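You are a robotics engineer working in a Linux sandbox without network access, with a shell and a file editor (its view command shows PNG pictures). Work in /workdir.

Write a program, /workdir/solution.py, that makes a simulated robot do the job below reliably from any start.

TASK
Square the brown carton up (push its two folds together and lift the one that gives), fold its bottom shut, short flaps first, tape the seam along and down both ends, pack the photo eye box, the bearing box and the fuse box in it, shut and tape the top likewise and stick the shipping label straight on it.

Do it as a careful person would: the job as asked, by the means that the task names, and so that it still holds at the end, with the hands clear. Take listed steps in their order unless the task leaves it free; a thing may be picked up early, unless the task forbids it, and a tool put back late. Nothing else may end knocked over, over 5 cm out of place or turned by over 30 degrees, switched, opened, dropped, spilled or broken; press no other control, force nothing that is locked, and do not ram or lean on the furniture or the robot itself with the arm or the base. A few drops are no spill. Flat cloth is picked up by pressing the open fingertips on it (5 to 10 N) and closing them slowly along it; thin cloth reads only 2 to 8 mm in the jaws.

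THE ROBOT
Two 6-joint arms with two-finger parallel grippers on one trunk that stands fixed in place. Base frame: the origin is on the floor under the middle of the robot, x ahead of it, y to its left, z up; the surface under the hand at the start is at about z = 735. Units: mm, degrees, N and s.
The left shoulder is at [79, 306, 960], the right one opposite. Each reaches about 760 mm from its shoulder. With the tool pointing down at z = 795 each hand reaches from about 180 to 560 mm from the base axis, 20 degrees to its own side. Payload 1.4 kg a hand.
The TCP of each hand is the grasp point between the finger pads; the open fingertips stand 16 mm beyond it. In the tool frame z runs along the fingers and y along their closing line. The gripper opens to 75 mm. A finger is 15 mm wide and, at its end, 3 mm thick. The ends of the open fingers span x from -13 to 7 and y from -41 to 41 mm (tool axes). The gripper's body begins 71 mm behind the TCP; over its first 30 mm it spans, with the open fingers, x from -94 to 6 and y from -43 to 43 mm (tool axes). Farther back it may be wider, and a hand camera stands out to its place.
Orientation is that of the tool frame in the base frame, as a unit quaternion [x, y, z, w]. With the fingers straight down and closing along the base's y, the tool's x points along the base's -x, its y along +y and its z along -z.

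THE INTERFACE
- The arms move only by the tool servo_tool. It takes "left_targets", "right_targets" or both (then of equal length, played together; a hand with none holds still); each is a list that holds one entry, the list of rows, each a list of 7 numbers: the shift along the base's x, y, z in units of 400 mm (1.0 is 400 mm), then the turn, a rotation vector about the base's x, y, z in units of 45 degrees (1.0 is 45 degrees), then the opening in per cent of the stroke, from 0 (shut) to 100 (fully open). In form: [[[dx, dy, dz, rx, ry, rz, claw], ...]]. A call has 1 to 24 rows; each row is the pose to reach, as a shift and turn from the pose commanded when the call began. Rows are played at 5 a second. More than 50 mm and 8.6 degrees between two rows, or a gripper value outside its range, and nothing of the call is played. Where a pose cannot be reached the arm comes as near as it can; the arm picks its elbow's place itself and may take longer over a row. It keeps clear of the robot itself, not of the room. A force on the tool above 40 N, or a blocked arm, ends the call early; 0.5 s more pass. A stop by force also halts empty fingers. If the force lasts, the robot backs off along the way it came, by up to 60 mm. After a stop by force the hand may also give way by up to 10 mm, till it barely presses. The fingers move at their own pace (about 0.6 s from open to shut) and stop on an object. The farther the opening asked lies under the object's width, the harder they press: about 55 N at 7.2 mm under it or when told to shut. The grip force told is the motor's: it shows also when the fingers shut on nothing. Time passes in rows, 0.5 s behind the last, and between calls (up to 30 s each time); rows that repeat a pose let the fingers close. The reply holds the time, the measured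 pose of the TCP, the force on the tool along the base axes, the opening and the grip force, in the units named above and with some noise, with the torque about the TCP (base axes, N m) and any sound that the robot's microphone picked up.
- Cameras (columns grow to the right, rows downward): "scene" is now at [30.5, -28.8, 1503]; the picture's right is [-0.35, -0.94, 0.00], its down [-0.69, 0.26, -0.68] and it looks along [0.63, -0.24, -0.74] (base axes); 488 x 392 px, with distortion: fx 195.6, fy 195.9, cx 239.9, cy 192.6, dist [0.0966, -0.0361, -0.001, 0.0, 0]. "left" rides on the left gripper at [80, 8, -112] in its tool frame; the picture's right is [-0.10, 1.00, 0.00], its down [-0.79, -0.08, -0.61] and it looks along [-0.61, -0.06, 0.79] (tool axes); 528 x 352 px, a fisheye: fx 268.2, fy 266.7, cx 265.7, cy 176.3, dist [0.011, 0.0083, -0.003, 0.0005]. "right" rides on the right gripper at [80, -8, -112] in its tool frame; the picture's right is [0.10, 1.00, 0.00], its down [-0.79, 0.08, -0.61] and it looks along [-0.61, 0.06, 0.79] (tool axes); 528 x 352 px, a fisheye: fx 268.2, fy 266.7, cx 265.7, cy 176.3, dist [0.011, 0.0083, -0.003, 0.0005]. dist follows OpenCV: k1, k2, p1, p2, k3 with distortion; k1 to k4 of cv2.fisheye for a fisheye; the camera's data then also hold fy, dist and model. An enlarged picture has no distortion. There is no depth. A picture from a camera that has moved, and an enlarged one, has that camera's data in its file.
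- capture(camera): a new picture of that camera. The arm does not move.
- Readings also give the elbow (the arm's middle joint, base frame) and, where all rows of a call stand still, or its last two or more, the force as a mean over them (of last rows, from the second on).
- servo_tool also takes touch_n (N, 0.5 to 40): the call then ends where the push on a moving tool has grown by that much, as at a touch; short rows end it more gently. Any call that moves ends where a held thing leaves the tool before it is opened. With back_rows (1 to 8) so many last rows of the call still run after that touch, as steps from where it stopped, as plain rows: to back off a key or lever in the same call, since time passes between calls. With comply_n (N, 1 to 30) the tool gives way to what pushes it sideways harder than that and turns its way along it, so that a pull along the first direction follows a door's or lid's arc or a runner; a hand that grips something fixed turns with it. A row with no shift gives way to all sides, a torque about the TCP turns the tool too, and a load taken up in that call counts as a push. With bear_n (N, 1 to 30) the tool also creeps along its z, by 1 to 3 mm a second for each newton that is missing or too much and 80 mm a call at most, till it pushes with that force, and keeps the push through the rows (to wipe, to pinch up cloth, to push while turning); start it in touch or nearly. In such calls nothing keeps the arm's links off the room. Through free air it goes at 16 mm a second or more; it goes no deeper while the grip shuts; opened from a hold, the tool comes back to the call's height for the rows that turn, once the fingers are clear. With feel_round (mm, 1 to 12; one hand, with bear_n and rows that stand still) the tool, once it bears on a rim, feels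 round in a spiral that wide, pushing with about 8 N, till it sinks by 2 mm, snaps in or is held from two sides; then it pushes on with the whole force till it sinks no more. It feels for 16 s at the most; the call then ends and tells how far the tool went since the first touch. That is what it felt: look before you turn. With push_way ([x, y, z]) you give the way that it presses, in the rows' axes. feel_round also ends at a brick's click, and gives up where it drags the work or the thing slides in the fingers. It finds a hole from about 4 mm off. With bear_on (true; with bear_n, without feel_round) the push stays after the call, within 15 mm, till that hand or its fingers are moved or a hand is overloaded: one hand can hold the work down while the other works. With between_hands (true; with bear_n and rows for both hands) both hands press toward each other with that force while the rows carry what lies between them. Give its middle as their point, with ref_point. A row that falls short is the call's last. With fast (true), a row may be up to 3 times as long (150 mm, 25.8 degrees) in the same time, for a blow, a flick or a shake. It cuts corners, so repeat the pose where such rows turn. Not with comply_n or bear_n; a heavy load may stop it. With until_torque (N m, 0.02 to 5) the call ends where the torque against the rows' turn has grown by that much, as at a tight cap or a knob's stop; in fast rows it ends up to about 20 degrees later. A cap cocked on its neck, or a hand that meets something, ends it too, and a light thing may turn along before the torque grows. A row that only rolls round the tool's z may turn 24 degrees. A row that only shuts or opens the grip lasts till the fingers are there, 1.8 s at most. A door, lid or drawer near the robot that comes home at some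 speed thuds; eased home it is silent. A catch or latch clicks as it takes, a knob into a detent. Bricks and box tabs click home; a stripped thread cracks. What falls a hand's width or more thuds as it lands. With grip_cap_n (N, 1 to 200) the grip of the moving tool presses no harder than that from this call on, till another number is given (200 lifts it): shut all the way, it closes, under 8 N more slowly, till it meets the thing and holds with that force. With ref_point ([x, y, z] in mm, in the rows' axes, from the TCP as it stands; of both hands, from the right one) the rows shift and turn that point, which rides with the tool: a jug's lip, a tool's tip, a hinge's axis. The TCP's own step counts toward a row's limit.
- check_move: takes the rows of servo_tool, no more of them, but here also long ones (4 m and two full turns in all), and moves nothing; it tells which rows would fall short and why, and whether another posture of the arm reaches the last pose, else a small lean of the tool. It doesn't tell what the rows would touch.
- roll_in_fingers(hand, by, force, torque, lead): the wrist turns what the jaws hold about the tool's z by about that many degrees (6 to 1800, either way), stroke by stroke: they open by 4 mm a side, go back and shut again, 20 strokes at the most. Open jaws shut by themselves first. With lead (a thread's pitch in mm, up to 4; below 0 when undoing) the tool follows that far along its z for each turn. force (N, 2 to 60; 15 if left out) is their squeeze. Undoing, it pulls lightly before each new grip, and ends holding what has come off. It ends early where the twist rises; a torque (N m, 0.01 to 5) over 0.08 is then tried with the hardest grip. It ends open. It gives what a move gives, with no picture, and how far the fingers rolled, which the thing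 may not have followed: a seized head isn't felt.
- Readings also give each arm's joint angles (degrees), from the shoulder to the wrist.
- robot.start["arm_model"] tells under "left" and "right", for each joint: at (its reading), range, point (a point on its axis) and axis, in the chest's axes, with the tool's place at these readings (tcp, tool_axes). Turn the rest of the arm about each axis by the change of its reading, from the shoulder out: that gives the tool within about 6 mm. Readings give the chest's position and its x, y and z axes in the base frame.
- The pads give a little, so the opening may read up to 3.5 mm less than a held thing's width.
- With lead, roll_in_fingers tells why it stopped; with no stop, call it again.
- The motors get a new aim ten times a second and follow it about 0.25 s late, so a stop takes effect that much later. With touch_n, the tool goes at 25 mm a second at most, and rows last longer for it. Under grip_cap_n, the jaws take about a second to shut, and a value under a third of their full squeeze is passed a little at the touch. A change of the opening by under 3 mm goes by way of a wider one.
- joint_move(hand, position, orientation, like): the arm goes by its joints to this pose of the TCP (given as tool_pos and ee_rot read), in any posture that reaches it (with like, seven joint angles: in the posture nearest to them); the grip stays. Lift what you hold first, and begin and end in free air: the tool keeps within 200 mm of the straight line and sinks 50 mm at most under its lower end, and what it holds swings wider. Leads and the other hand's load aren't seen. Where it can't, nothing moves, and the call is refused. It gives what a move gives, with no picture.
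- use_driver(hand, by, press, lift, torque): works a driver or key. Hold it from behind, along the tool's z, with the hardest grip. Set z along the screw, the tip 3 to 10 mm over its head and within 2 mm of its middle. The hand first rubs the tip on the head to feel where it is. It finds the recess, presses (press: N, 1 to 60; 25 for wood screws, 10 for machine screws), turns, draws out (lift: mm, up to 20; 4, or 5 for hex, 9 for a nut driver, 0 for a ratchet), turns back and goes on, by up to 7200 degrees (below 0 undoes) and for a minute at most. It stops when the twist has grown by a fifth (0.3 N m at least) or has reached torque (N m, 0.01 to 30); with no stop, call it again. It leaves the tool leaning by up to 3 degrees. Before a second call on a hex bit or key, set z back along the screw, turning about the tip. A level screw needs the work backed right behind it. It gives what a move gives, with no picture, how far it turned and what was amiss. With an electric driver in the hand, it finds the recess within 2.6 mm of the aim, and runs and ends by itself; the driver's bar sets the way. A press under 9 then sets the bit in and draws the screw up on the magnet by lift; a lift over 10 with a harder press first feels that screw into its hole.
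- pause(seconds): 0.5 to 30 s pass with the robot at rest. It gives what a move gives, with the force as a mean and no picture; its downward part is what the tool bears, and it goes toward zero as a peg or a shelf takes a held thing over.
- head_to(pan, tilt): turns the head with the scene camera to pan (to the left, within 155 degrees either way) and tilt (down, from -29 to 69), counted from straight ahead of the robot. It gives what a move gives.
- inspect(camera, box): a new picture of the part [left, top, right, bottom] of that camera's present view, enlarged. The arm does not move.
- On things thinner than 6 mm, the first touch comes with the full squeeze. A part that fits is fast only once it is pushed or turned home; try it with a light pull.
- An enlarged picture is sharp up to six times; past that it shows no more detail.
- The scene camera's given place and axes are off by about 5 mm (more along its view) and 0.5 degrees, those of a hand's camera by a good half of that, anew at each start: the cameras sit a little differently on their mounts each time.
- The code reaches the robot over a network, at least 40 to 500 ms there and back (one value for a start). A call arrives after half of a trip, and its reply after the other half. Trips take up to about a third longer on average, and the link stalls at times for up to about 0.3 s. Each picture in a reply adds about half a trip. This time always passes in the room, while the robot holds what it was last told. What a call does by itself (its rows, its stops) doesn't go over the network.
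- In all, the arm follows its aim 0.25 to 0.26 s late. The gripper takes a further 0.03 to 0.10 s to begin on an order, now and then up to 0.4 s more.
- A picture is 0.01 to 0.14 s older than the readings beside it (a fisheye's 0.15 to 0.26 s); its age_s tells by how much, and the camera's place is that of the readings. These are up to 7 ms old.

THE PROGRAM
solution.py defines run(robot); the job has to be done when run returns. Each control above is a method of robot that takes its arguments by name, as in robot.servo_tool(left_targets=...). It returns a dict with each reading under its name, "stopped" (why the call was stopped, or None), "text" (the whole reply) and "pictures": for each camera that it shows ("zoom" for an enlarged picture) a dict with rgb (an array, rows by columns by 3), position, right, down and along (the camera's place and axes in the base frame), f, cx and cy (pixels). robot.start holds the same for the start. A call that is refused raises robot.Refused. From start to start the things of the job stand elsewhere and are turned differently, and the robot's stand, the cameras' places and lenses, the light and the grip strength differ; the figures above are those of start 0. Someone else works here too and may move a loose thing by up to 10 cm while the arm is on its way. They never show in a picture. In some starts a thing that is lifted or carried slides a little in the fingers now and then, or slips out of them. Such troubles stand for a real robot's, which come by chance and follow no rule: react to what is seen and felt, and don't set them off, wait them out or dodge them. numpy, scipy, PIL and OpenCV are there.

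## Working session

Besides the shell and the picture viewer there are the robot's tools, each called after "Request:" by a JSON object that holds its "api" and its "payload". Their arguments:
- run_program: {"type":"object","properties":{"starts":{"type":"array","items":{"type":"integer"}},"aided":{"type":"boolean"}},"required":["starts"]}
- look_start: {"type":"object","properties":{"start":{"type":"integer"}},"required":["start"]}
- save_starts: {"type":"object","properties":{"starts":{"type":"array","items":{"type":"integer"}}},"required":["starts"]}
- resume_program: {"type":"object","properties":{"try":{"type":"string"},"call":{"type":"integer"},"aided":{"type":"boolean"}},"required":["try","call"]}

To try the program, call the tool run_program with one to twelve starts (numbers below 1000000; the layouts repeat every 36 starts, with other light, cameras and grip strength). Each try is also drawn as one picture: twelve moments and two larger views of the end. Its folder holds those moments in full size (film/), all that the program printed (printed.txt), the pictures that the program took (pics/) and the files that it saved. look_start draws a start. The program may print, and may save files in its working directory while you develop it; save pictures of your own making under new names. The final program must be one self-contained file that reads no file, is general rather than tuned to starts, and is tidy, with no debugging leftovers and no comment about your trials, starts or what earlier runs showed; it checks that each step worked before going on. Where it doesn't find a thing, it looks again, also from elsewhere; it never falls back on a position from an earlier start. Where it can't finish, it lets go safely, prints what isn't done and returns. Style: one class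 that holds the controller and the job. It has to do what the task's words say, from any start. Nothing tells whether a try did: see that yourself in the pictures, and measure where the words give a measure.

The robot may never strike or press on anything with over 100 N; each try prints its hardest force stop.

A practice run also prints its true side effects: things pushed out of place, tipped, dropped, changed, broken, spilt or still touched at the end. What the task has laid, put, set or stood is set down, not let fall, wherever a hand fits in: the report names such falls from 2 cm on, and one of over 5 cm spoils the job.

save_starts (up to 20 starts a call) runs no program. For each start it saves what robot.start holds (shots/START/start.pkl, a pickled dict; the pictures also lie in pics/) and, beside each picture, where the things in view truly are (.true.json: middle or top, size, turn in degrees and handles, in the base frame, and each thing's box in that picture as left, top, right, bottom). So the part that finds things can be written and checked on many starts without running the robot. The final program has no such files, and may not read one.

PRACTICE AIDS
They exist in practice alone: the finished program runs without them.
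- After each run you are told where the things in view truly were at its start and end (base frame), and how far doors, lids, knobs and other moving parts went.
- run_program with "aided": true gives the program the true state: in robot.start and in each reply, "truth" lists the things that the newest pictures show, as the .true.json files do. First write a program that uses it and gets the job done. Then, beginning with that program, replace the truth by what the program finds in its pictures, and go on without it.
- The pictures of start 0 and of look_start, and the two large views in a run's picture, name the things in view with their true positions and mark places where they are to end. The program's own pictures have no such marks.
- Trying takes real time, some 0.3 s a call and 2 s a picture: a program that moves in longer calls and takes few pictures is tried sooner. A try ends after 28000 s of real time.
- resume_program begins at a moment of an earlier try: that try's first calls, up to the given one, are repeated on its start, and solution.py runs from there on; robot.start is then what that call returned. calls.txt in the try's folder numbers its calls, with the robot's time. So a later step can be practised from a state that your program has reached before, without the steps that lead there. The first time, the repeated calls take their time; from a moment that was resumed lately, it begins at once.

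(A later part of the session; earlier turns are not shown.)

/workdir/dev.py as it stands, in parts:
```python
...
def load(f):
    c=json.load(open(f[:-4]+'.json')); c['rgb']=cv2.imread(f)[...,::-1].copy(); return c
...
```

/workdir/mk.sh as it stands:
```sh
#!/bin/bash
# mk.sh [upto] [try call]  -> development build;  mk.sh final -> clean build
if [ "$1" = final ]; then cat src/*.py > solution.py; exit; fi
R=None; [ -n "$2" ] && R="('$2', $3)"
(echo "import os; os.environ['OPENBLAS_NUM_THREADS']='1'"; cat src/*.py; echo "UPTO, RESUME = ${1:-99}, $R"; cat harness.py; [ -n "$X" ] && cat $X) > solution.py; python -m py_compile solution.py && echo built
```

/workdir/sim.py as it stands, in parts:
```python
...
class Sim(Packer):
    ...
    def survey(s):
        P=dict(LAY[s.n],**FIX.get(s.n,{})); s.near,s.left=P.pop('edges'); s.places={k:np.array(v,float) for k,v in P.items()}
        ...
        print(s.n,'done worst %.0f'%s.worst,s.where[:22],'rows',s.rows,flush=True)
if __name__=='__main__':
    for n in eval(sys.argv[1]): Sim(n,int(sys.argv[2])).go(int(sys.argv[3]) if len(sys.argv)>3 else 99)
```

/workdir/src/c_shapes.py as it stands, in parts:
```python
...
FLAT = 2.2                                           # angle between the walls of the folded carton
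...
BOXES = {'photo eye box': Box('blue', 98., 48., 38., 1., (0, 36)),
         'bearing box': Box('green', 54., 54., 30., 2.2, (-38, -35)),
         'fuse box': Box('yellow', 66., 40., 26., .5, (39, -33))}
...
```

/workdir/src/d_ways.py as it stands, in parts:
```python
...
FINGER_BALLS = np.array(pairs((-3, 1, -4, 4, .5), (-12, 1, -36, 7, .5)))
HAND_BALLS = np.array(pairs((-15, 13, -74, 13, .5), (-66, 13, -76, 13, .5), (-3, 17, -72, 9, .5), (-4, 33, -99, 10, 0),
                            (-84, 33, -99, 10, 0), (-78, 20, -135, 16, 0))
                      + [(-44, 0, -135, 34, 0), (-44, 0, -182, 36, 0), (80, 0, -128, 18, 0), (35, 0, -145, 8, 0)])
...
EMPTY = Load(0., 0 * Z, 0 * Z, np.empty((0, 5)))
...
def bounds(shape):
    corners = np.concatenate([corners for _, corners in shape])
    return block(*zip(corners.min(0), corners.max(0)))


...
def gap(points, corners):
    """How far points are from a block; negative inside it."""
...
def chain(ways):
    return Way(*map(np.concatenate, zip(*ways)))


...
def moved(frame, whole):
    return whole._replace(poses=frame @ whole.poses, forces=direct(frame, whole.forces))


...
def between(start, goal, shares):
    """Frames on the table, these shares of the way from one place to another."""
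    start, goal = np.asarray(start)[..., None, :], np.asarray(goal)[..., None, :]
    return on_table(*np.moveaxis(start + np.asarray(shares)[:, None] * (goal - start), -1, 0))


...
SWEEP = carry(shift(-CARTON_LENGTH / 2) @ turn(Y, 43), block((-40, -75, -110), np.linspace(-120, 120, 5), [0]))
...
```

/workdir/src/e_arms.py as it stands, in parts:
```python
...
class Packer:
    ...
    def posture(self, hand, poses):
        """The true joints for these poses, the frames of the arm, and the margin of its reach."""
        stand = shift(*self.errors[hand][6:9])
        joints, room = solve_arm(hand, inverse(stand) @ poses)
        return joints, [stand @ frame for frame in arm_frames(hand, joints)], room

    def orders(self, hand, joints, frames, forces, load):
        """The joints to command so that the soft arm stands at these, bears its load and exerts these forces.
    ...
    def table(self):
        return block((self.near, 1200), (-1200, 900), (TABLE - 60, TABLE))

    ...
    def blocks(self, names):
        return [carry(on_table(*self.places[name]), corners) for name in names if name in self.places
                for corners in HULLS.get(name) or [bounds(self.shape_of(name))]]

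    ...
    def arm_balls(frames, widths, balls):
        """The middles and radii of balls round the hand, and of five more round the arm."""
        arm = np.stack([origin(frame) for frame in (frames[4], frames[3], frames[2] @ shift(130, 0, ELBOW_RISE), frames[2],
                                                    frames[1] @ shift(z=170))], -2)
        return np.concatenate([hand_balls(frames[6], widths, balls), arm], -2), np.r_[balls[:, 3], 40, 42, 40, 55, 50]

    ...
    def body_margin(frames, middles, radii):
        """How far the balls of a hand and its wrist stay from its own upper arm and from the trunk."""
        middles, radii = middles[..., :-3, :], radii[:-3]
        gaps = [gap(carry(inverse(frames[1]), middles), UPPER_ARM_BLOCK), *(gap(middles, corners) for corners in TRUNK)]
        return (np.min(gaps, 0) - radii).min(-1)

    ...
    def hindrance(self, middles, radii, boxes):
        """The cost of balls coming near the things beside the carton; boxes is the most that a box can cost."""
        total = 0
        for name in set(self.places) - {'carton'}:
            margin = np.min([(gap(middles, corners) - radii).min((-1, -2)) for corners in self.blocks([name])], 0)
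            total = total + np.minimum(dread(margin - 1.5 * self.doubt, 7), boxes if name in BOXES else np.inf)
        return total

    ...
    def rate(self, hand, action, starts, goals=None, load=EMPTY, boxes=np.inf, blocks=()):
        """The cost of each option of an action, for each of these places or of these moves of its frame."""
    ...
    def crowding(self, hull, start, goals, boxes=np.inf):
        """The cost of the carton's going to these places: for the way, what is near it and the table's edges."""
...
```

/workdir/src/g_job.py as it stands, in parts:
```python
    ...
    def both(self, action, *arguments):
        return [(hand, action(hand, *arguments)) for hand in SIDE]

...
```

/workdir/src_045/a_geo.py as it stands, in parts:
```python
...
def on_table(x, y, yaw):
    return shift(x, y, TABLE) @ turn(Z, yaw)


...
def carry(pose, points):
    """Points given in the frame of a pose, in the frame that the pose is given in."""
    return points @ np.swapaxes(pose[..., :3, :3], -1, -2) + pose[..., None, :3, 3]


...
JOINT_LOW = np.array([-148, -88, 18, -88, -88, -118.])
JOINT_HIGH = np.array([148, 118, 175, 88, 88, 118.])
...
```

```bash
cd /workdir && cat > b1.py <<'EOF'
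from sim import *
def breakdown(s,hand,action,place,goal=None,load=EMPTY):
    c=s.rate(hand,action,place,goal,load); k=c.argmin(); whole=chain(action[k][1]); whole=moved(between(place,place if goal is None else goal,whole.shares),whole)
    joints,frames,room=s.posture(hand,whole.poses); orders,lag=s.orders(hand,joints,frames,whole.forces,load)
    r2=np.minimum(orders-JOINT_LOW,JOINT_HIGH-orders)
    middles,radii=s.arm_balls(frames,whole.widths,np.vstack([FINGER_BALLS,load.balls,HAND_BALLS])); own=slice(len(FINGER_BALLS)+len(load.balls),None)
    out=f'{hand} cost {c[k]:.1f} style {action[k][0]} k{k} room {room.min():.1f}@{room.argmin()} ord {r2.min():.1f}@{np.unravel_index(r2.argmin(),r2.shape)} lag {lag.max():.0f}@{lag.argmax()} table {(gap(middles[:,own],s.table())-radii[own]).min():.1f} body {s.body_margin(frames,middles,radii).min():.0f}'
    for n in set(s.places)-{'carton'}:
        m=np.min([(gap(middles,b)-radii) for b in s.blocks([n])],0)
        if m.min()<30: out+=f' {n}:{m.min():.0f}@{tuple(map(int,np.unravel_index(m.argmin(),m.shape)))}'
    print(out.replace('np.int64',''))
if __name__=='__main__':
  for n,pl in ((27,(348,-277,-90)),(26,(354,-287,-93))):
    s=Sim(n,0); s.survey(); print(s.near,s.left,s.places)
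    for b in BOXES: s.places.pop(b)
    for p in (pl,(337,-195,-89),(345,-240,-90),(380,-280,-90),(330,-260,-80)):
        p=np.array(p,float); print(p,'sweep',s.hindrance(carry(on_table(*p),SWEEP)[None,None],8,0).round(1),'crowd',s.crowding(bounds(s.shape),p,p[None]).round(1))
        for h,a in s.both(squaring,'right',FLAT): breakdown(s,h,a,p)
EOF
python b1.py
```

```text
188.0 278.0 {'carton': array([ 432., -274., -119.]), 'tape gun': array([ 411., -658.,   -3.]), 'label': array([463.,   0.,   3.]), 'leaflet': array([ 720., -472.,    8.]), 'photo eye box': array([357., -40.,  31.]), 'bearing box': array([ 600., -176., -123.]), 'fuse box': array([335.,  65., -19.])}
[ 348. -277.  -90.] sweep [1.6] crowd [0.]
left cost 17.3 style 5 k23 room 32.4@5 ord 30.5@((9), (5)) lag 157@9 table 25.3 body 42 label:13@(23, 7)
right cost 19.8 style 5 k21 room 13.3@35 ord 16.2@((35), (3)) lag 170@9 table 46.9 body 77 tape gun:13@(2, 6)
[ 337. -195.  -89.] sweep [245.8] crowd [1.2]
left cost 13.9 style 5 k23 room 24.3@24 ord 24.5@((24), (2)) lag 141@9 table 25.3 body 27 label:17@(2, 13)
right cost 13.0 style 2 k13 room 11.8@35 ord 14.6@((35), (3)) lag 157@9 table 46.9 body 60 tape gun:18@(2, 13)
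[ 345. -240.  -90.] sweep [93.] crowd [0.]
left cost 18.6 style 5 k23 room 32.9@24 ord 32.4@((9), (5)) lag 149@9 table 25.3 body 39 label:9@(2, 13)
right cost 17.5 style 5 k21 room 19.3@35 ord 22.3@((35), (3)) lag 168@9 table 46.9 body 67 tape gun:18@(2, 6)
[ 380. -280.  -90.] sweep [1.3] crowd [0.]
left cost 24.9 style 5 k30 room 36.9@24 ord 36.9@((24), (5)) lag 211@9 table 25.8 body 29 label:20@(20, 18)
right cost 47.3 style 7 k23 room 14.2@35 ord 17.2@((35), (3)) lag 150@9 table 36.3 body 98 tape gun:-3@(2, 6)
[ 330. -260.  -80.] sweep [15.] crowd [2.5]
left cost 14.1 style 3 k5 room 36.9@24 ord 37.1@((24), (2)) lag 147@9 table 25.3 body 17 label:20@(5, 12)
right cost 90.6 style 5 k21 room 7.4@35 ord 10.2@((35), (3)) lag 172@9 table 46.9 body 69 tape gun:-9@(2, 7)
214.0 274.0 {'carton': array([ 456., -352., -130.]), 'tape gun': array([ 425., -672.,   17.]), 'label': array([489., -15.,  -5.]), 'leaflet': array([ 772., -400.,   -4.]), 'photo eye box': array([ 324., -170.,   18.]), 'bearing box': array([379.,  21.,  11.]), 'fuse box': array([ 323.,  140., -145.])}
[ 354. -287.  -93.] sweep [1.3] crowd [0.1]
left cost 15.3 style 5 k23 room 35.2@5 ord 33.3@((9), (5)) lag 152@9 table 25.3 body 56 label:16@(23, 7)
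right cost 17.3 style 5 k21 room 14.4@35 ord 17.3@((35), (3)) lag 169@9 table 46.9 body 81 tape gun:21@(2, 6)
[ 337. -195.  -89.] sweep [85.8] crowd [3.4]
left cost 7.6 style 3.5 k11 room 33.9@24 ord 34.1@((24), (2)) lag 121@9 table 25.3 body 42 label:22@(5, 13)
right cost 11.7 style 2 k13 room 11.8@35 ord 14.6@((35), (3)) lag 157@9 table 46.9 body 60
[ 345. -240.  -90.] sweep [93.] crowd [0.]
left cost 13.1 style 3.5 k11 room 41.9@24 ord 41.1@((13), (3)) lag 129@9 table 25.3 body 54 label:10@(3, 13)
right cost 16.1 style 7 k23 room 19.3@35 ord 22.3@((35), (3)) lag 153@9 table 36.3 body 63 tape gun:24@(2, 6)
[ 380. -280.  -90.] sweep [10.8] crowd [0.]
left cost 21.2 style 8 k35 room 21.6@5 ord 20.2@((9), (5)) lag 174@9 table 25.3 body 66 label:19@(2, 13)
right cost 54.8 style 7 k23 room 14.2@35 ord 17.2@((35), (3)) lag 150@9 table 36.3 body 98 tape gun:-5@(4, 7)
[ 330. -260.  -80.] sweep [9.8] crowd [2.5]
left cost 11.9 style 3.5 k17 room 47.5@24 ord 47.4@((24), (4)) lag 132@9 table 25.3 body 39 label:13@(5, 14)
right cost 90.3 style 5 k21 room 7.4@35 ord 10.2@((35), (3)) lag 172@9 table 46.9 body 69 tape gun:-9@(2, 7)
```

```bash
cd /workdir && grep '====' runs/045_start27/log.txt | head -8; grep '====' runs/045_start26/log.txt | head -5; ./mk.sh 7 045_start27 $(grep '==== 3' runs/045_start27/log.txt | head -1 | awk '{print $1}')
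```

```text
   0    0    0 ==== 0 find the things
  12    5    2 ==== 1 locate the hands
  70  114    7 ==== 2 make room
 108  194    9 ==== 3 square the carton up
 156  346   41 ==== 3 square the carton up
 174  421   50 ==== 4 stand it bottom up
 185  456   53 ==== 5 fold the short flaps of the bottom
 208  524   57 ==== 5 fold the short flaps of the bottom
   0    0    0 ==== 0 find the things
  12    5    2 ==== 1 locate the hands
  71  113    7 ==== 2 make room
  89  147    8 ==== 3 square the carton up
 164  376   54 ==== 3 square the carton up
built
```

```bash
cd /workdir && ./mk.sh && rm -rf src_046 && cp -r src src_046
```

```text
built
```

Request:
{"api": "run_program", "payload": {"starts": [27,26,19,11,3,34,41,43,45,50,59,36], "aided": true}}

```text
start 27: the program ran to its end; ended at 2304 s after 927 calls; force stops 2, the hardest at 40 N; side effects: none; picture: runs/046_start27/film.png
truly, at the start (base frame, mm): brown carton middle [432.0, -274.0, 737.0], turned -119.0 degrees; photo eye box middle [357.0, -40.0, 754.0], turned 31.0 degrees; brown carton inside top [393.0, -252.0, 813.0], turned -119.0 degrees; bearing box middle [600.0, -176.0, 750.0], turned -123.0 degrees; fuse box middle [335.0, 65.0, 748.0], turned -19.0 degrees; shipping label middle [463.0, 0.0, 810.0], turned -87.0 degrees; brown carton back bottom flap middle [281.0, -361.0, 746.0], turned to 0.0 degrees (shut 90.0, open 0.0); brown carton front bottom flap middle [354.0, -230.0, 737.0], turned to 0.0 degrees (shut 90.0, open 0.0); brown carton back wall middle [358.0, -404.0, 746.0], turned to 178.0 degrees (shut 90.0, open 0.0); brown carton left bottom flap middle [375.0, -201.0, 743.0], turned to 0.0 degrees (shut 90.0, open 0.0); brown carton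 left wall middle [449.0, -243.0, 743.0], turned to 2.0 degrees (shut 90.0, open 0.0); brown carton back top flap middle [436.0, -448.0, 746.0], turned to 0.0 degrees (shut 90.0, open 0.0); brown carton front top flap middle [509.0, -317.0, 737.0], turned to 0.0 degrees (shut 90.0, open 0.0); brown carton left top flap middle [523.0, -285.0, 743.0], turned to 0.0 degrees (shut 90.0, open 0.0); label feeder middle [489.0, 2.0, 772.0], turned -87.0 degrees; red tape gun middle [411.0, -658.0, 764.0], turned -3.0 degrees
truly, at the end (base frame, mm): brown carton middle [485.0, -91.0, 787.0], turned 0.0 degrees; fuse box middle [520.0, -201.0, 755.0], turned 1.0 degrees; shipping label middle [463.0, 0.0, 810.0], turned -87.0 degrees
truly, parts that move: brown carton back bottom flap turns from 90 (shut) to 0 (open) degrees: 0 at the start, -0.2 to 90.5 on the way, 90 at the end; brown carton front bottom flap turns from 90 (shut) to 0 (open) degrees: 0 at the start, -0.2 to 90.5 on the way, 90 at the end; brown carton back wall turns from 90 (shut) to 0 (open) degrees: 178 at the start, 45 to 178 on the way, 92 at the end; brown carton left bottom flap turns from 90 (shut) to 0 (open) degrees: 0 at the start, 0 to 157 on the way, 89.7 at the end; brown carton left wall turns from 90 (shut) to 0 (open) degrees: 2 at the start, 2 to 135 on the way, 88 at the end; brown carton back top flap turns from 90 (shut) to 0 (open) degrees: 0 at the start, -0.5 to 90.4 on the way, 53.3 at the end; brown carton front top flap turns from 90 (shut) to 0 (open) degrees: 0 at the start, -2.2 to 90.4 on the way, 53.3 at the end; brown carton left top flap turns from 90 (shut) to 0 (open) degrees: 0 at the start, -1.2 to 152.8 on the way, 91.7 at the end
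Stopped: stopped in row 24 (right hand): the arm was blocked; the commanded pose is now the measured one. Not done: fold the long flaps and tape the seam of the top; put the tape gun back; lay the label on; press the label on

start 26: the program ran to its end; ended at 927 s after 371 calls; force stops 0; side effects: none; picture: runs/046_start26/film.png
truly, at the start (base frame, mm): brown carton middle [456.0, -352.0, 737.0], turned -130.0 degrees; photo eye box middle [324.0, -170.0, 754.0], turned 18.0 degrees; brown carton inside top [421.0, -324.0, 813.0], turned -130.0 degrees; bearing box middle [379.0, 21.0, 750.0], turned 11.0 degrees; fuse box middle [323.0, 140.0, 748.0], turned -145.0 degrees; shipping label middle [489.0, -15.0, 810.0], turned -95.0 degrees; brown carton back bottom flap middle [291.0, -410.0, 746.0], turned to 0.0 degrees (shut 90.0, open 0.0); brown carton front bottom flap middle [388.0, -295.0, 737.0], turned to 0.0 degrees (shut 90.0, open 0.0); brown carton left bottom flap middle [413.0, -271.0, 743.0], turned to 0.0 degrees (shut 90.0, open 0.0); brown carton back wall middle [359.0, -467.0, 746.0], turned to 178.0 degrees (shut 90.0, open 0.0); brown carton left wall middle [478.0, -325.0, 743.0], turned to 2.0 degrees (shut 90.0, open 0.0); brown carton back top flap middle [427.0, -524.0, 746.0], turned to 0.0 degrees (shut 90.0, open 0.0); brown carton front top flap middle [524.0, -410.0, 737.0], turned to 0.0 degrees (shut 90.0, open 0.0); brown carton left top flap middle [543.0, -380.0, 743.0], turned to 0.0 degrees (shut 90.0, open 0.0); label feeder middle [515.0, -17.0, 772.0], turned -95.0 degrees
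truly, at the end (base frame, mm): brown carton middle [478.0, 241.0, 767.0], turned 176.0 degrees; photo eye box middle [445.0, 175.0, 754.0], turned -96.0 degrees; bearing box middle [379.0, 21.0, 750.0], turned 11.0 degrees; shipping label middle [489.0, -15.0, 810.0], turned -95.0 degrees; brown carton back bottom flap middle [481.0, 365.0, 852.0], turned to 42.6 degrees (shut 90.0, open 0.0)
truly, parts that move: brown carton back bottom flap turns from 90 (shut) to 0 (open) degrees: 0 at the start, -1.2 to 90.6 on the way, 42.6 at the end; brown carton front bottom flap turns from 90 (shut) to 0 (open) degrees: 0 at the start, -0.2 to 90.5 on the way, 30.2 at the end; brown carton left bottom flap turns from 90 (shut) to 0 (open) degrees: 0 at the start, 0 to 154.9 on the way, 91.6 at the end; brown carton back wall turns from 90 (shut) to 0 (open) degrees: 178 at the start, 45 to 178 on the way, 92.6 at the end; brown carton left wall turns from 90 (shut) to 0 (open) degrees: 2 at the start, 2 to 135 on the way, 87.4 at the end; brown carton back top flap turns from 90 (shut) to 0 (open) degrees: 0 at the start, -1.2 to 3.5 on the way, 1 at the end; brown carton front top flap turns from 90 (shut) to 0 (open) degrees: 0 at the start, -2.4 to 7.6 on the way, 1.8 at the end; brown carton left top flap turns from 90 (shut) to 0 (open) degrees: 0 at the start, -1.1 to 4 on the way, -1 at the end
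Stopped: the carton is not as it should be. Not done: fold the long flaps and tape the seam of the bottom; lay it on end; set it upright; pack the photo eye box; pack the bearing box; pack the fuse box; fold the short flaps of the top; fold the long flaps and tape the seam of the top; put the tape gun back; lay the label on; press the label on

start 19: the program ran to its end; ended at 1301 s after 516 calls; force stops 0; side effects: none; picture: runs/046_start19/film.png
truly, at the start (base frame, mm): brown carton middle [478.0, -260.0, 737.0], turned 13.0 degrees; photo eye box middle [410.0, 181.0, 754.0], turned 29.0 degrees; brown carton inside top [488.0, -304.0, 813.0], turned 13.0 degrees; bearing box middle [590.0, 278.0, 750.0], turned -66.0 degrees; fuse box middle [510.0, 47.0, 748.0], turned 91.0 degrees; shipping label middle [607.0, 51.0, 810.0], turned -104.0 degrees; brown carton left top flap middle [425.0, -185.0, 743.0], turned to 0.0 degrees (shut 90.0, open 0.0); brown carton left wall middle [444.0, -268.0, 743.0], turned to 2.0 degrees (shut 90.0, open 0.0); brown carton front top flap middle [458.0, -174.0, 737.0], turned to 0.0 degrees (shut 90.0, open 0.0); brown carton left bottom flap middle [463.0, -351.0, 743.0], turned to 0.0 degrees (shut 90.0, open 0.0); brown carton front bottom flap middle [498.0, -347.0, 737.0], turned to 0.0 degrees (shut 90.0, open 0.0); brown carton back top flap middle [604.0, -140.0, 746.0], turned to 0.0 degrees (shut 90.0, open 0.0); brown carton back wall middle [624.0, -227.0, 746.0], turned to 178.0 degrees (shut 90.0, open 0.0); brown carton back bottom flap middle [644.0, -313.0, 746.0], turned to 0.0 degrees (shut 90.0, open 0.0); brown carton right top flap middle [639.0, -136.0, 739.0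], turned to -0.0 degrees (shut 90.0, open 0.0)
truly, at the end (base frame, mm): brown carton middle [448.0, -203.0, 787.0], turned -175.0 degrees; fuse box middle [480.0, -156.0, 755.0], turned -175.0 degrees; shipping label middle [434.0, -95.0, 840.0], turned -85.0 degrees
truly, parts that move: brown carton left top flap turns from 90 (shut) to 0 (open) degrees: 0 at the start, -1.2 to 155.5 on the way, 93.5 at the end; brown carton left wall turns from 90 (shut) to 0 (open) degrees: 2 at the start, 2 to 135 on the way, 87.4 at the end; brown carton front top flap turns from 90 (shut) to 0 (open) degrees: 0 at the start, 0 to 90.4 on the way, 90.3 at the end; brown carton left bottom flap turns from 90 (shut) to 0 (open) degrees: 0 at the start, 0 to 158.6 on the way, 89.7 at the end; brown carton front bottom flap turns from 90 (shut) to 0 (open) degrees: 0 at the start, -0.1 to 90.5 on the way, 90 at the end; brown carton back top flap turns from 90 (shut) to 0 (open) degrees: 0 at the start, -2.1 to 90.4 on the way, 90.4 at the end; brown carton back wall turns from 90 (shut) to 0 (open) degrees: 178 at the start, 45 to 178 on the way, 92.6 at the end; brown carton back bottom flap turns from 90 (shut) to 0 (open) degrees: 0 at the start, -1.2 to 90.4 on the way, 90 at the end

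start 11: the program ran to its end; ended at 1373 s after 547 calls; force stops 0; side effects: none; picture: runs/046_start11/film.png
truly, at the start (base frame, mm): brown carton middle [370.0, -177.0, 737.0], turned -83.0 degrees; photo eye box middle [385.0, 137.0, 754.0], turned -153.0 degrees; brown carton inside top [325.0, -182.0, 813.0], turned -83.0 degrees; bearing box middle [571.0, -79.0, 750.0], turned -49.0 degrees; fuse box middle [414.0, 38.0, 748.0], turned 56.0 degrees; shipping label middle [564.0, 47.0, 810.0], turned -98.0 degrees; brown carton front bottom flap middle [282.0, -187.0, 737.0], turned to 0.0 degrees (shut 90.0, open 0.0); brown carton left bottom flap middle [281.0, -151.0, 743.0], turned to 0.0 degrees (shut 90.0, open 0.0); brown carton back bottom flap middle [299.0, -336.0, 746.0], turned to 0.0 degrees (shut 90.0, open 0.0); brown carton left wall middle [366.0, -142.0, 743.0], turned to 2.0 degrees (shut 90.0, open 0.0); brown carton back wall middle [387.0, -325.0, 746.0], turned to 178.0 degrees (shut 90.0, open 0.0); brown carton front top flap middle [458.0, -166.0, 737.0], turned to 0.0 degrees (shut 90.0, open 0.0); brown carton left top flap middle [450.0, -132.0, 743.0], turned to 0.0 degrees (shut 90.0, open 0.0); brown carton back top flap middle [475.0, -315.0, 746.0], turned to 0.0 degrees (shut 90.0, open 0.0)
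truly, at the end (base frame, mm): brown carton middle [440.0, -60.0, 787.0], turned 4.0 degrees; fuse box middle [489.0, -168.0, 755.0], turned 3.0 degrees; shipping label middle [441.0, -106.0, 840.0], turned -86.0 degrees
truly, parts that move: brown carton front bottom flap turns from 90 (shut) to 0 (open) degrees: 0 at the start, 0 to 90.7 on the way, 90 at the end; brown carton left bottom flap turns from 90 (shut) to 0 (open) degrees: 0 at the start, 0 to 158.1 on the way, 89.7 at the end; brown carton back bottom flap turns from 90 (shut) to 0 (open) degrees: 0 at the start, 0 to 90.8 on the way, 90 at the end; brown carton left wall turns from 90 (shut) to 0 (open) degrees: 2 at the start, 2 to 135 on the way, 90.5 at the end; brown carton back wall turns from 90 (shut) to 0 (open) degrees: 178 at the start, 45 to 178 on the way, 89.5 at the end; brown carton front top flap turns from 90 (shut) to 0 (open) degrees: 0 at the start, -1.9 to 90.5 on the way, 90.4 at the end; brown carton left top flap turns from 90 (shut) to 0 (open) degrees: 0 at the start, 0 to 156.2 on the way, 94.3 at the end; brown carton back top flap turns from 90 (shut) to 0 (open) degrees: 0 at the start, -1.1 to 90.6 on the way, 90.3 at the end

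start 3: the program ran to its end; ended at 1012 s after 402 calls; force stops 0; side effects: none; picture: runs/046_start3/film.png
truly, at the start (base frame, mm): brown carton middle [487.0, -222.0, 737.0], turned -78.0 degrees; photo eye box middle [314.0, -3.0, 754.0], turned -90.0 degrees; brown carton inside top [443.0, -231.0, 813.0], turned -78.0 degrees; bearing box middle [404.0, -13.0, 750.0], turned -138.0 degrees; fuse box middle [547.0, 15.0, 748.0], turned 91.0 degrees; shipping label middle [638.0, -34.0, 810.0], turned -92.0 degrees; brown carton left bottom flap middle [397.0, -205.0, 743.0], turned to 0.0 degrees (shut 90.0, open 0.0); brown carton front bottom flap middle [400.0, -240.0, 737.0], turned to 0.0 degrees (shut 90.0, open 0.0); brown carton left wall middle [480.0, -188.0, 743.0], turned to 2.0 degrees (shut 90.0, open 0.0); brown carton back bottom flap middle [430.0, -387.0, 746.0], turned to 0.0 degrees (shut 90.0, open 0.0); brown carton back wall middle [517.0, -369.0, 746.0], turned to 178.0 degrees (shut 90.0, open 0.0); brown carton left top flap middle [563.0, -171.0, 743.0], turned to 0.0 degrees (shut 90.0, open 0.0); brown carton front top flap middle [574.0, -204.0, 737.0], turned to 0.0 degrees (shut 90.0, open 0.0); label feeder middle [664.0, -35.0, 772.0], turned -92.0 degrees; brown carton back top flap middle [604.0, -351.0, 746.0], turned to 0.0 degrees (shut 90.0, open 0.0)
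truly, at the end (base frame, mm): brown carton middle [392.0, -3.0, 861.0], turned -171.0 degrees; brown carton inside top [404.0, -78.0, 906.0], turned -171.0 degrees; bearing box middle [382.0, 153.0, 750.0], turned -78.0 degrees; fuse box middle [581.0, -19.0, 755.0], turned 102.0 degrees; shipping label middle [638.0, -34.0, 810.0], turned -92.0 degrees
truly, parts that move: brown carton left bottom flap turns from 90 (shut) to 0 (open) degrees: 0 at the start, 0 to 155.8 on the way, 93.9 at the end; brown carton front bottom flap turns from 90 (shut) to 0 (open) degrees: 0 at the start, 0 to 90.5 on the way, 90.4 at the end; brown carton left wall turns from 90 (shut) to 0 (open) degrees: 2 at the start, 2 to 135 on the way, 87.4 at the end; brown carton back bottom flap turns from 90 (shut) to 0 (open) degrees: 0 at the start, 0 to 90.4 on the way, 89.8 at the end; brown carton back wall turns from 90 (shut) to 0 (open) degrees: 178 at the start, 45 to 178 on the way, 92.6 at the end; brown carton left top flap turns from 90 (shut) to 0 (open) degrees: 0 at the start, 0 to 3.1 on the way, 0.8 at the end; brown carton front top flap turns from 90 (shut) to 0 (open) degrees: 0 at the start, -4.1 to 1.9 on the way, -1 at the end; brown carton back top flap turns from 90 (shut) to 0 (open) degrees: 0 at the start, -0.9 to 5.4 on the way, 1.7 at the end
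Stopped: the hand did not get round the tape gun. Not done: fold the long flaps and tape the seam of the bottom; lay it on end; set it upright; pack the photo eye box; pack the bearing box; pack the fuse box; fold the short flaps of the top; fold the long flaps and tape the seam of the top; put the tape gun back; lay the label on; press the label on

start 34: the program ran to its end; ended at 1674 s after 705 calls; force stops 0; side effects: bearing box was let fall 2 cm into its place; picture: runs/046_start34/film.png
truly, at the start (base frame, mm): photo eye box middle [428.0, -16.0, 754.0], turned 96.0 degrees; brown carton inside top [490.0, -225.0, 813.0], turned -105.0 degrees; bearing box middle [478.0, 148.0, 750.0], turned -20.0 degrees; fuse box middle [516.0, 15.0, 748.0], turned -83.0 degrees; shipping label middle [745.0, -81.0, 810.0], turned -57.0 degrees; brown carton back bottom flap middle [408.0, -358.0, 746.0], turned to 0.0 degrees (shut 90.0, open 0.0); brown carton front bottom flap middle [447.0, -213.0, 737.0], turned to 0.0 degrees (shut 90.0, open 0.0); brown carton left bottom flap middle [460.0, -180.0, 743.0], turned to 0.0 degrees (shut 90.0, open 0.0); brown carton right bottom flap middle [402.0, -393.0, 739.0], turned to -0.0 degrees (shut 90.0, open 0.0); brown carton back wall middle [494.0, -381.0, 746.0], turned to 178.0 degrees (shut 90.0, open 0.0); brown carton left wall middle [542.0, -203.0, 743.0], turned to 2.0 degrees (shut 90.0, open 0.0); brown carton back top flap middle [579.0, -405.0, 746.0], turned to 0.0 degrees (shut 90.0, open 0.0); brown carton left top flap middle [624.0, -225.0, 743.0], turned to 0.0 degrees (shut 90.0, open 0.0); brown carton front top flap middle [618.0, -260.0, 737.0], turned to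 0.0 degrees (shut 90.0, open 0.0)
truly, at the end (base frame, mm): brown carton middle [489.0, 18.0, 787.0], turned -180.0 degrees; fuse box middle [530.0, 61.0, 755.0], turned 1.0 degrees; shipping label middle [485.0, 130.0, 840.0], turned -90.0 degrees
truly, parts that move: brown carton back bottom flap turns from 90 (shut) to 0 (open) degrees: 0 at the start, -1.5 to 90.4 on the way, 90 at the end; brown carton front bottom flap turns from 90 (shut) to 0 (open) degrees: 0 at the start, -0.4 to 90.4 on the way, 90 at the end; brown carton left bottom flap turns from 90 (shut) to 0 (open) degrees: 0 at the start, 0 to 158.5 on the way, 89.7 at the end; brown carton right bottom flap turns from 90 (shut) to 0 (open) degrees: -0 at the start, -0 to 154.6 on the way, 89.7 at the end; brown carton back wall turns from 90 (shut) to 0 (open) degrees: 178 at the start, 45 to 178 on the way, 92.4 at the end; brown carton left wall turns from 90 (shut) to 0 (open) degrees: 2 at the start, 2 to 135 on the way, 87.6 at the end; brown carton back top flap turns from 90 (shut) to 0 (open) degrees: 0 at the start, -2.4 to 90.4 on the way, 90.2 at the end; brown carton left top flap turns from 90 (shut) to 0 (open) degrees: 0 at the start, -6.8 to 150.2 on the way, 90.9 at the end

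start 41: the program ran to its end; ended at 1025 s after 426 calls; force stops 0; side effects: none; picture: runs/046_start41/film.png
truly, at the start (base frame, mm): brown carton middle [454.0, -189.0, 737.0], turned -87.0 degrees; photo eye box middle [316.0, 145.0, 754.0], turned -156.0 degrees; brown carton inside top [409.0, -192.0, 813.0], turned -87.0 degrees; bearing box middle [392.0, -16.0, 750.0], turned 7.0 degrees; fuse box middle [335.0, 261.0, 748.0], turned 106.0 degrees; shipping label middle [576.0, 67.0, 810.0], turned -94.0 degrees; brown carton left bottom flap middle [367.0, -159.0, 743.0], turned to 0.0 degrees (shut 90.0, open 0.0); brown carton front bottom flap middle [365.0, -194.0, 737.0], turned to 0.0 degrees (shut 90.0, open 0.0); brown carton left wall middle [452.0, -154.0, 743.0], turned to 2.0 degrees (shut 90.0, open 0.0); brown carton back bottom flap middle [374.0, -344.0, 746.0], turned to 0.0 degrees (shut 90.0, open 0.0); brown carton back wall middle [462.0, -339.0, 746.0], turned to 178.0 degrees (shut 90.0, open 0.0); brown carton left top flap middle [537.0, -149.0, 743.0], turned to 0.0 degrees (shut 90.0, open 0.0); brown carton front top flap middle [543.0, -184.0, 737.0], turned to 0.0 degrees (shut 90.0, open 0.0); brown carton back top flap middle [551.0, -334.0, 746.0], turned to 0.0 degrees (shut 90.0, open 0.0); label feeder middle [602.0, 65.0, 772.0], turned -94.0 degrees; carton leaflet middle [753.0, -242.0, 868.0], turned -93.0 degrees
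truly, at the end (base frame, mm): brown carton middle [408.0, -19.0, 787.0], turned 10.0 degrees; fuse box middle [465.0, -116.0, 755.0], turned -169.0 degrees; shipping label middle [429.0, -124.0, 840.0], turned -80.0 degrees
truly, parts that move: brown carton left bottom flap turns from 90 (shut) to 0 (open) degrees: 0 at the start, 0 to 158.8 on the way, 89.7 at the end; brown carton front bottom flap turns from 90 (shut) to 0 (open) degrees: 0 at the start, 0 to 90.4 on the way, 90 at the end; brown carton left wall turns from 90 (shut) to 0 (open) degrees: 2 at the start, 2 to 135 on the way, 87.5 at the end; brown carton back bottom flap turns from 90 (shut) to 0 (open) degrees: 0 at the start, -1.5 to 90.4 on the way, 90 at the end; brown carton back wall turns from 90 (shut) to 0 (open) degrees: 178 at the start, 45 to 178 on the way, 92.5 at the end; brown carton left top flap turns from 90 (shut) to 0 (open) degrees: 0 at the start, -0.2 to 154.2 on the way, 92.6 at the end; brown carton front top flap turns from 90 (shut) to 0 (open) degrees: 0 at the start, -4.5 to 90.4 on the way, 90.3 at the end; brown carton back top flap turns from 90 (shut) to 0 (open) degrees: 0 at the start, -1.3 to 90.4 on the way, 90.2 at the end

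start 43: the program ran to its end; ended at 950 s after 408 calls; force stops 0; side effects: none; picture: runs/046_start43/film.png
truly, at the start (base frame, mm): brown carton middle [349.0, -143.0, 737.0], turned -81.0 degrees; photo eye box middle [323.0, 62.0, 754.0], turned -114.0 degrees; brown carton inside top [305.0, -150.0, 813.0], turned -81.0 degrees; bearing box middle [483.0, 72.0, 750.0], turned 107.0 degrees; fuse box middle [555.0, -36.0, 748.0], turned 63.0 degrees; shipping label middle [594.0, 111.0, 810.0], turned -71.0 degrees; brown carton left bottom flap middle [259.0, -122.0, 743.0], turned to 0.0 degrees (shut 90.0, open 0.0); brown carton left wall middle [343.0, -109.0, 743.0], turned to 2.0 degrees (shut 90.0, open 0.0); brown carton front bottom flap middle [261.0, -157.0, 737.0], turned to 0.0 degrees (shut 90.0, open 0.0); brown carton left top flap middle [427.0, -95.0, 743.0], turned to 0.0 degrees (shut 90.0, open 0.0); brown carton back bottom flap middle [285.0, -305.0, 746.0], turned to 0.0 degrees (shut 90.0, open 0.0); brown carton front top flap middle [437.0, -129.0, 737.0], turned to 0.0 degrees (shut 90.0, open 0.0); brown carton back wall middle [372.0, -291.0, 746.0], turned to 178.0 degrees (shut 90.0, open 0.0); brown carton back top flap middle [460.0, -277.0, 746.0], turned to 0.0 degrees (shut 90.0, open 0.0)
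truly, at the end (base frame, mm): brown carton middle [376.0, 18.0, 861.0], turned -164.0 degrees; photo eye box middle [570.0, 280.0, 754.0], turned -16.0 degrees; brown carton inside top [397.0, -56.0, 906.0], turned -164.0 degrees; bearing box middle [554.0, 210.0, 750.0], turned 9.0 degrees; fuse box middle [377.0, 182.0, 748.0], turned 38.0 degrees; shipping label middle [594.0, 111.0, 810.0], turned -71.0 degrees
truly, parts that move: brown carton left bottom flap turns from 90 (shut) to 0 (open) degrees: 0 at the start, 0 to 155.7 on the way, 93.6 at the end; brown carton left wall turns from 90 (shut) to 0 (open) degrees: 2 at the start, 2 to 135 on the way, 87.4 at the end; brown carton front bottom flap turns from 90 (shut) to 0 (open) degrees: 0 at the start, -0.2 to 90.4 on the way, 90.4 at the end; brown carton left top flap turns from 90 (shut) to 0 (open) degrees: 0 at the start, 0 to 4.2 on the way, 0.7 at the end; brown carton back bottom flap turns from 90 (shut) to 0 (open) degrees: 0 at the start, 0 to 90.5 on the way, 89.9 at the end; brown carton front top flap turns from 90 (shut) to 0 (open) degrees: 0 at the start, -11 to 1.1 on the way, -1.6 at the end; brown carton back wall turns from 90 (shut) to 0 (open) degrees: 178 at the start, 45 to 178 on the way, 92.6 at the end; brown carton back top flap turns from 90 (shut) to 0 (open) degrees: 0 at the start, 0 to 4.7 on the way, 4.7 at the end
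Stopped: the tape does not stick. Not done: fold the long flaps and tape the seam of the bottom; lay it on end; set it upright; pack the photo eye box; pack the bearing box; pack the fuse box; fold the short flaps of the top; fold the long flaps and tape the seam of the top; put the tape gun back; lay the label on; press the label on

start 45: the program ran to its end; ended at 1377 s after 497 calls; force stops 0; side effects: none; picture: runs/046_start45/film.png
truly, at the start (base frame, mm): brown carton middle [348.0, -129.0, 737.0], turned -69.0 degrees; photo eye box middle [323.0, 99.0, 754.0], turned -31.0 degrees; brown carton inside top [306.0, -145.0, 813.0], turned -69.0 degrees; bearing box middle [420.0, 236.0, 750.0], turned 52.0 degrees; fuse box middle [460.0, 121.0, 748.0], turned 101.0 degrees; shipping label middle [644.0, 93.0, 810.0], turned -96.0 degrees; brown carton left bottom flap middle [256.0, -127.0, 743.0], turned to 0.0 degrees (shut 90.0, open 0.0); brown carton front bottom flap middle [265.0, -161.0, 737.0], turned to 0.0 degrees (shut 90.0, open 0.0); brown carton left wall middle [335.0, -96.0, 743.0], turned to 2.0 degrees (shut 90.0, open 0.0); brown carton back bottom flap middle [319.0, -301.0, 746.0], turned to 0.0 degrees (shut 90.0, open 0.0); brown carton back wall middle [402.0, -268.0, 746.0], turned to 178.0 degrees (shut 90.0, open 0.0); brown carton left top flap middle [415.0, -65.0, 743.0], turned to 0.0 degrees (shut 90.0, open 0.0); brown carton front top flap middle [431.0, -97.0, 737.0], turned to 0.0 degrees (shut 90.0, open 0.0); brown carton back top flap middle [485.0, -236.0, 746.0], turned to 0.0 degrees (shut 90.0, open 0.0)
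truly, at the end (base frame, mm): brown carton middle [376.0, 11.0, 787.0], turned 16.0 degrees; fuse box middle [445.0, -81.0, 755.0], turned -163.0 degrees; shipping label middle [389.0, -32.0, 840.0], turned -74.0 degrees
truly, parts that move: brown carton left bottom flap turns from 90 (shut) to 0 (open) degrees: 0 at the start, 0 to 155.7 on the way, 89.7 at the end; brown carton front bottom flap turns from 90 (shut) to 0 (open) degrees: 0 at the start, -0.1 to 90.4 on the way, 90 at the end; brown carton left wall turns from 90 (shut) to 0 (open) degrees: 2 at the start, 2 to 135 on the way, 87.7 at the end; brown carton back bottom flap turns from 90 (shut) to 0 (open) degrees: 0 at the start, 0 to 90.5 on the way, 90 at the end; brown carton back wall turns from 90 (shut) to 0 (open) degrees: 178 at the start, 45 to 178 on the way, 92.3 at the end; brown carton left top flap turns from 90 (shut) to 0 (open) degrees: 0 at the start, 0 to 158.7 on the way, 92.3 at the end; brown carton front top flap turns from 90 (shut) to 0 (open) degrees: 0 at the start, -2 to 90.4 on the way, 90.3 at the end; brown carton back top flap turns from 90 (shut) to 0 (open) degrees: 0 at the start, 0 to 90.4 on the way, 90.1 at the end

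start 50: the program ran to its end; ended at 1086 s after 426 calls; force stops 0; side effects: none; picture: runs/046_start50/film.png
truly, at the start (base frame, mm): photo eye box middle [408.0, 45.0, 754.0], turned -53.0 degrees; brown carton inside top [418.0, -170.0, 813.0], turned -103.0 degrees; bearing box middle [333.0, 183.0, 750.0], turned -83.0 degrees; fuse box middle [434.0, 179.0, 748.0], turned 33.0 degrees; shipping label middle [560.0, 109.0, 810.0], turned -124.0 degrees; brown carton front bottom flap middle [375.0, -160.0, 737.0], turned to 0.0 degrees (shut 90.0, open 0.0); brown carton left bottom flap middle [387.0, -126.0, 743.0], turned to 0.0 degrees (shut 90.0, open 0.0); brown carton back bottom flap middle [341.0, -306.0, 746.0], turned to 0.0 degrees (shut 90.0, open 0.0); label feeder middle [581.0, 95.0, 772.0], turned -124.0 degrees; brown carton left wall middle [470.0, -146.0, 743.0], turned to 2.0 degrees (shut 90.0, open 0.0); brown carton back wall middle [427.0, -326.0, 746.0], turned to 178.0 degrees (shut 90.0, open 0.0); brown carton left top flap middle [552.0, -165.0, 743.0], turned to 0.0 degrees (shut 90.0, open 0.0); brown carton front top flap middle [548.0, -200.0, 737.0], turned to 0.0 degrees (shut 90.0, open 0.0); brown carton back top flap middle [514.0, -346.0, 746.0], turned to 0.0 degrees (shut 90.0, open 0.0)
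truly, at the end (base frame, mm): brown carton middle [381.0, 16.0, 787.0], turned 16.0 degrees; fuse box middle [447.0, -78.0, 755.0], turned 17.0 degrees; shipping label middle [396.0, -31.0, 840.0], turned -74.0 degrees
truly, parts that move: brown carton front bottom flap turns from 90 (shut) to 0 (open) degrees: 0 at the start, -0.1 to 90.4 on the way, 90 at the end; brown carton left bottom flap turns from 90 (shut) to 0 (open) degrees: 0 at the start, 0 to 159.4 on the way, 89.7 at the end; brown carton back bottom flap turns from 90 (shut) to 0 (open) degrees: 0 at the start, -1.5 to 90.4 on the way, 90 at the end; brown carton left wall turns from 90 (shut) to 0 (open) degrees: 2 at the start, 2 to 135 on the way, 87.5 at the end; brown carton back wall turns from 90 (shut) to 0 (open) degrees: 178 at the start, 45 to 178 on the way, 92.5 at the end; brown carton left top flap turns from 90 (shut) to 0 (open) degrees: 0 at the start, 0 to 159 on the way, 93.6 at the end; brown carton front top flap turns from 90 (shut) to 0 (open) degrees: 0 at the start, -0.9 to 90.4 on the way, 90.3 at the end; brown carton back top flap turns from 90 (shut) to 0 (open) degrees: 0 at the start, 0 to 90.4 on the way, 90.1 at the end

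start 59: the program ran to its end; ended at 1366 s after 554 calls; force stops 0; side effects: none; picture: runs/046_start59/film.png
truly, at the start (base frame, mm): brown carton middle [349.0, -120.0, 737.0], turned -75.0 degrees; photo eye box middle [325.0, 68.0, 754.0], turned 171.0 degrees; brown carton inside top [306.0, -132.0, 813.0], turned -75.0 degrees; bearing box middle [526.0, -5.0, 750.0], turned 56.0 degrees; fuse box middle [373.0, 175.0, 748.0], turned -135.0 degrees; shipping label middle [557.0, 125.0, 810.0], turned -91.0 degrees; brown carton left bottom flap middle [258.0, -109.0, 743.0], turned to 0.0 degrees (shut 90.0, open 0.0); brown carton front bottom flap middle [263.0, -144.0, 737.0], turned to 0.0 degrees (shut 90.0, open 0.0); brown carton left wall middle [339.0, -86.0, 743.0], turned to 2.0 degrees (shut 90.0, open 0.0); brown carton back bottom flap middle [302.0, -288.0, 746.0], turned to 0.0 degrees (shut 90.0, open 0.0); brown carton back wall middle [388.0, -265.0, 746.0], turned to 178.0 degrees (shut 90.0, open 0.0); brown carton left top flap middle [421.0, -64.0, 743.0], turned to 0.0 degrees (shut 90.0, open 0.0); brown carton front top flap middle [434.0, -97.0, 737.0], turned to 0.0 degrees (shut 90.0, open 0.0); brown carton back top flap middle [474.0, -241.0, 746.0], turned to 0.0 degrees (shut 90.0, open 0.0); label feeder middle [583.0, 124.0, 772.0], turned -91.0 degrees; red tape gun middle [417.0, -475.0, 764.0], turned 12.0 degrees
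truly, at the end (base frame, mm): brown carton middle [416.0, -31.0, 787.0], turned 8.0 degrees; photo eye box middle [425.0, -73.0, 761.0], turned 8.0 degrees; bearing box middle [416.0, -146.0, 756.0], turned 99.0 degrees; fuse box middle [477.0, -137.0, 755.0], turned 7.0 degrees; shipping label middle [423.0, -76.0, 840.0], turned -82.0 degrees
truly, parts that move: brown carton left bottom flap turns from 90 (shut) to 0 (open) degrees: 0 at the start, 0 to 157.7 on the way, 89.7 at the end; brown carton front bottom flap turns from 90 (shut) to 0 (open) degrees: 0 at the start, -0.2 to 90.5 on the way, 90 at the end; brown carton left wall turns from 90 (shut) to 0 (open) degrees: 2 at the start, 2 to 135 on the way, 87.8 at the end; brown carton back bottom flap turns from 90 (shut) to 0 (open) degrees: 0 at the start, -1.1 to 90.5 on the way, 90 at the end; brown carton back wall turns from 90 (shut) to 0 (open) degrees: 178 at the start, 45 to 178 on the way, 92.2 at the end; brown carton left top flap turns from 90 (shut) to 0 (open) degrees: 0 at the start, 0 to 155.1 on the way, 90 at the end; brown carton front top flap turns from 90 (shut) to 0 (open) degrees: 0 at the start, -3.7 to 90.3 on the way, 90.3 at the end; brown carton back top flap turns from 90 (shut) to 0 (open) degrees: 0 at the start, -0.7 to 90.4 on the way, 90.1 at the end

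start 36: the program ran to its end; ended at 1481 s after 628 calls; force stops 0; side effects: none; picture: runs/046_start36/film.png
truly, at the start (base frame, mm): brown carton middle [459.0, -256.0, 737.0], turned -82.0 degrees; photo eye box middle [545.0, 32.0, 754.0], turned -91.0 degrees; brown carton inside top [415.0, -262.0, 813.0], turned -82.0 degrees; bearing box middle [413.0, -49.0, 750.0], turned 57.0 degrees; fuse box middle [400.0, 49.0, 748.0], turned 165.0 degrees; shipping label middle [682.0, -18.0, 810.0], turned -58.0 degrees; brown carton left bottom flap middle [370.0, -233.0, 743.0], turned to 0.0 degrees (shut 90.0, open 0.0); brown carton front bottom flap middle [371.0, -268.0, 737.0], turned to 0.0 degrees (shut 90.0, open 0.0); brown carton left wall middle [455.0, -221.0, 743.0], turned to 2.0 degrees (shut 90.0, open 0.0); brown carton back bottom flap middle [392.0, -416.0, 746.0], turned to 0.0 degrees (shut 90.0, open 0.0); brown carton left top flap middle [539.0, -209.0, 743.0], turned to 0.0 degrees (shut 90.0, open 0.0); brown carton back wall middle [480.0, -404.0, 746.0], turned to 178.0 degrees (shut 90.0, open 0.0); brown carton front top flap middle [547.0, -244.0, 737.0], turned to 0.0 degrees (shut 90.0, open 0.0); brown carton back top flap middle [568.0, -392.0, 746.0], turned to 0.0 degrees (shut 90.0, open 0.0); red tape gun middle [474.0, -583.0, 764.0], turned 12.0 degrees
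truly, at the end (base frame, mm): brown carton middle [435.0, -107.0, 787.0], turned -160.0 degrees; fuse box middle [450.0, -56.0, 755.0], turned -160.0 degrees; shipping label middle [682.0, -18.0, 810.0], turned -58.0 degrees
truly, parts that move: brown carton left bottom flap turns from 90 (shut) to 0 (open) degrees: 0 at the start, 0 to 156.2 on the way, 89.7 at the end; brown carton front bottom flap turns from 90 (shut) to 0 (open) degrees: 0 at the start, 0 to 90.5 on the way, 90 at the end; brown carton left wall turns from 90 (shut) to 0 (open) degrees: 2 at the start, 2 to 135 on the way, 87.5 at the end; brown carton back bottom flap turns from 90 (shut) to 0 (open) degrees: 0 at the start, -1.4 to 90.4 on the way, 90 at the end; brown carton left top flap turns from 90 (shut) to 0 (open) degrees: 0 at the start, 0 to 155.9 on the way, 92.5 at the end; brown carton back wall turns from 90 (shut) to 0 (open) degrees: 178 at the start, 45 to 178 on the way, 92.5 at the end; brown carton front top flap turns from 90 (shut) to 0 (open) degrees: 0 at the start, -0.2 to 90.4 on the way, 90.1 at the end; brown carton back top flap turns from 90 (shut) to 0 (open) degrees: 0 at the start, -4.4 to 90.4 on the way, 90.4 at the end
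Stopped: the long flaps do not shut. Not done: fold the long flaps and tape the seam of the top; put the tape gun back; lay the label on; press the label on
```

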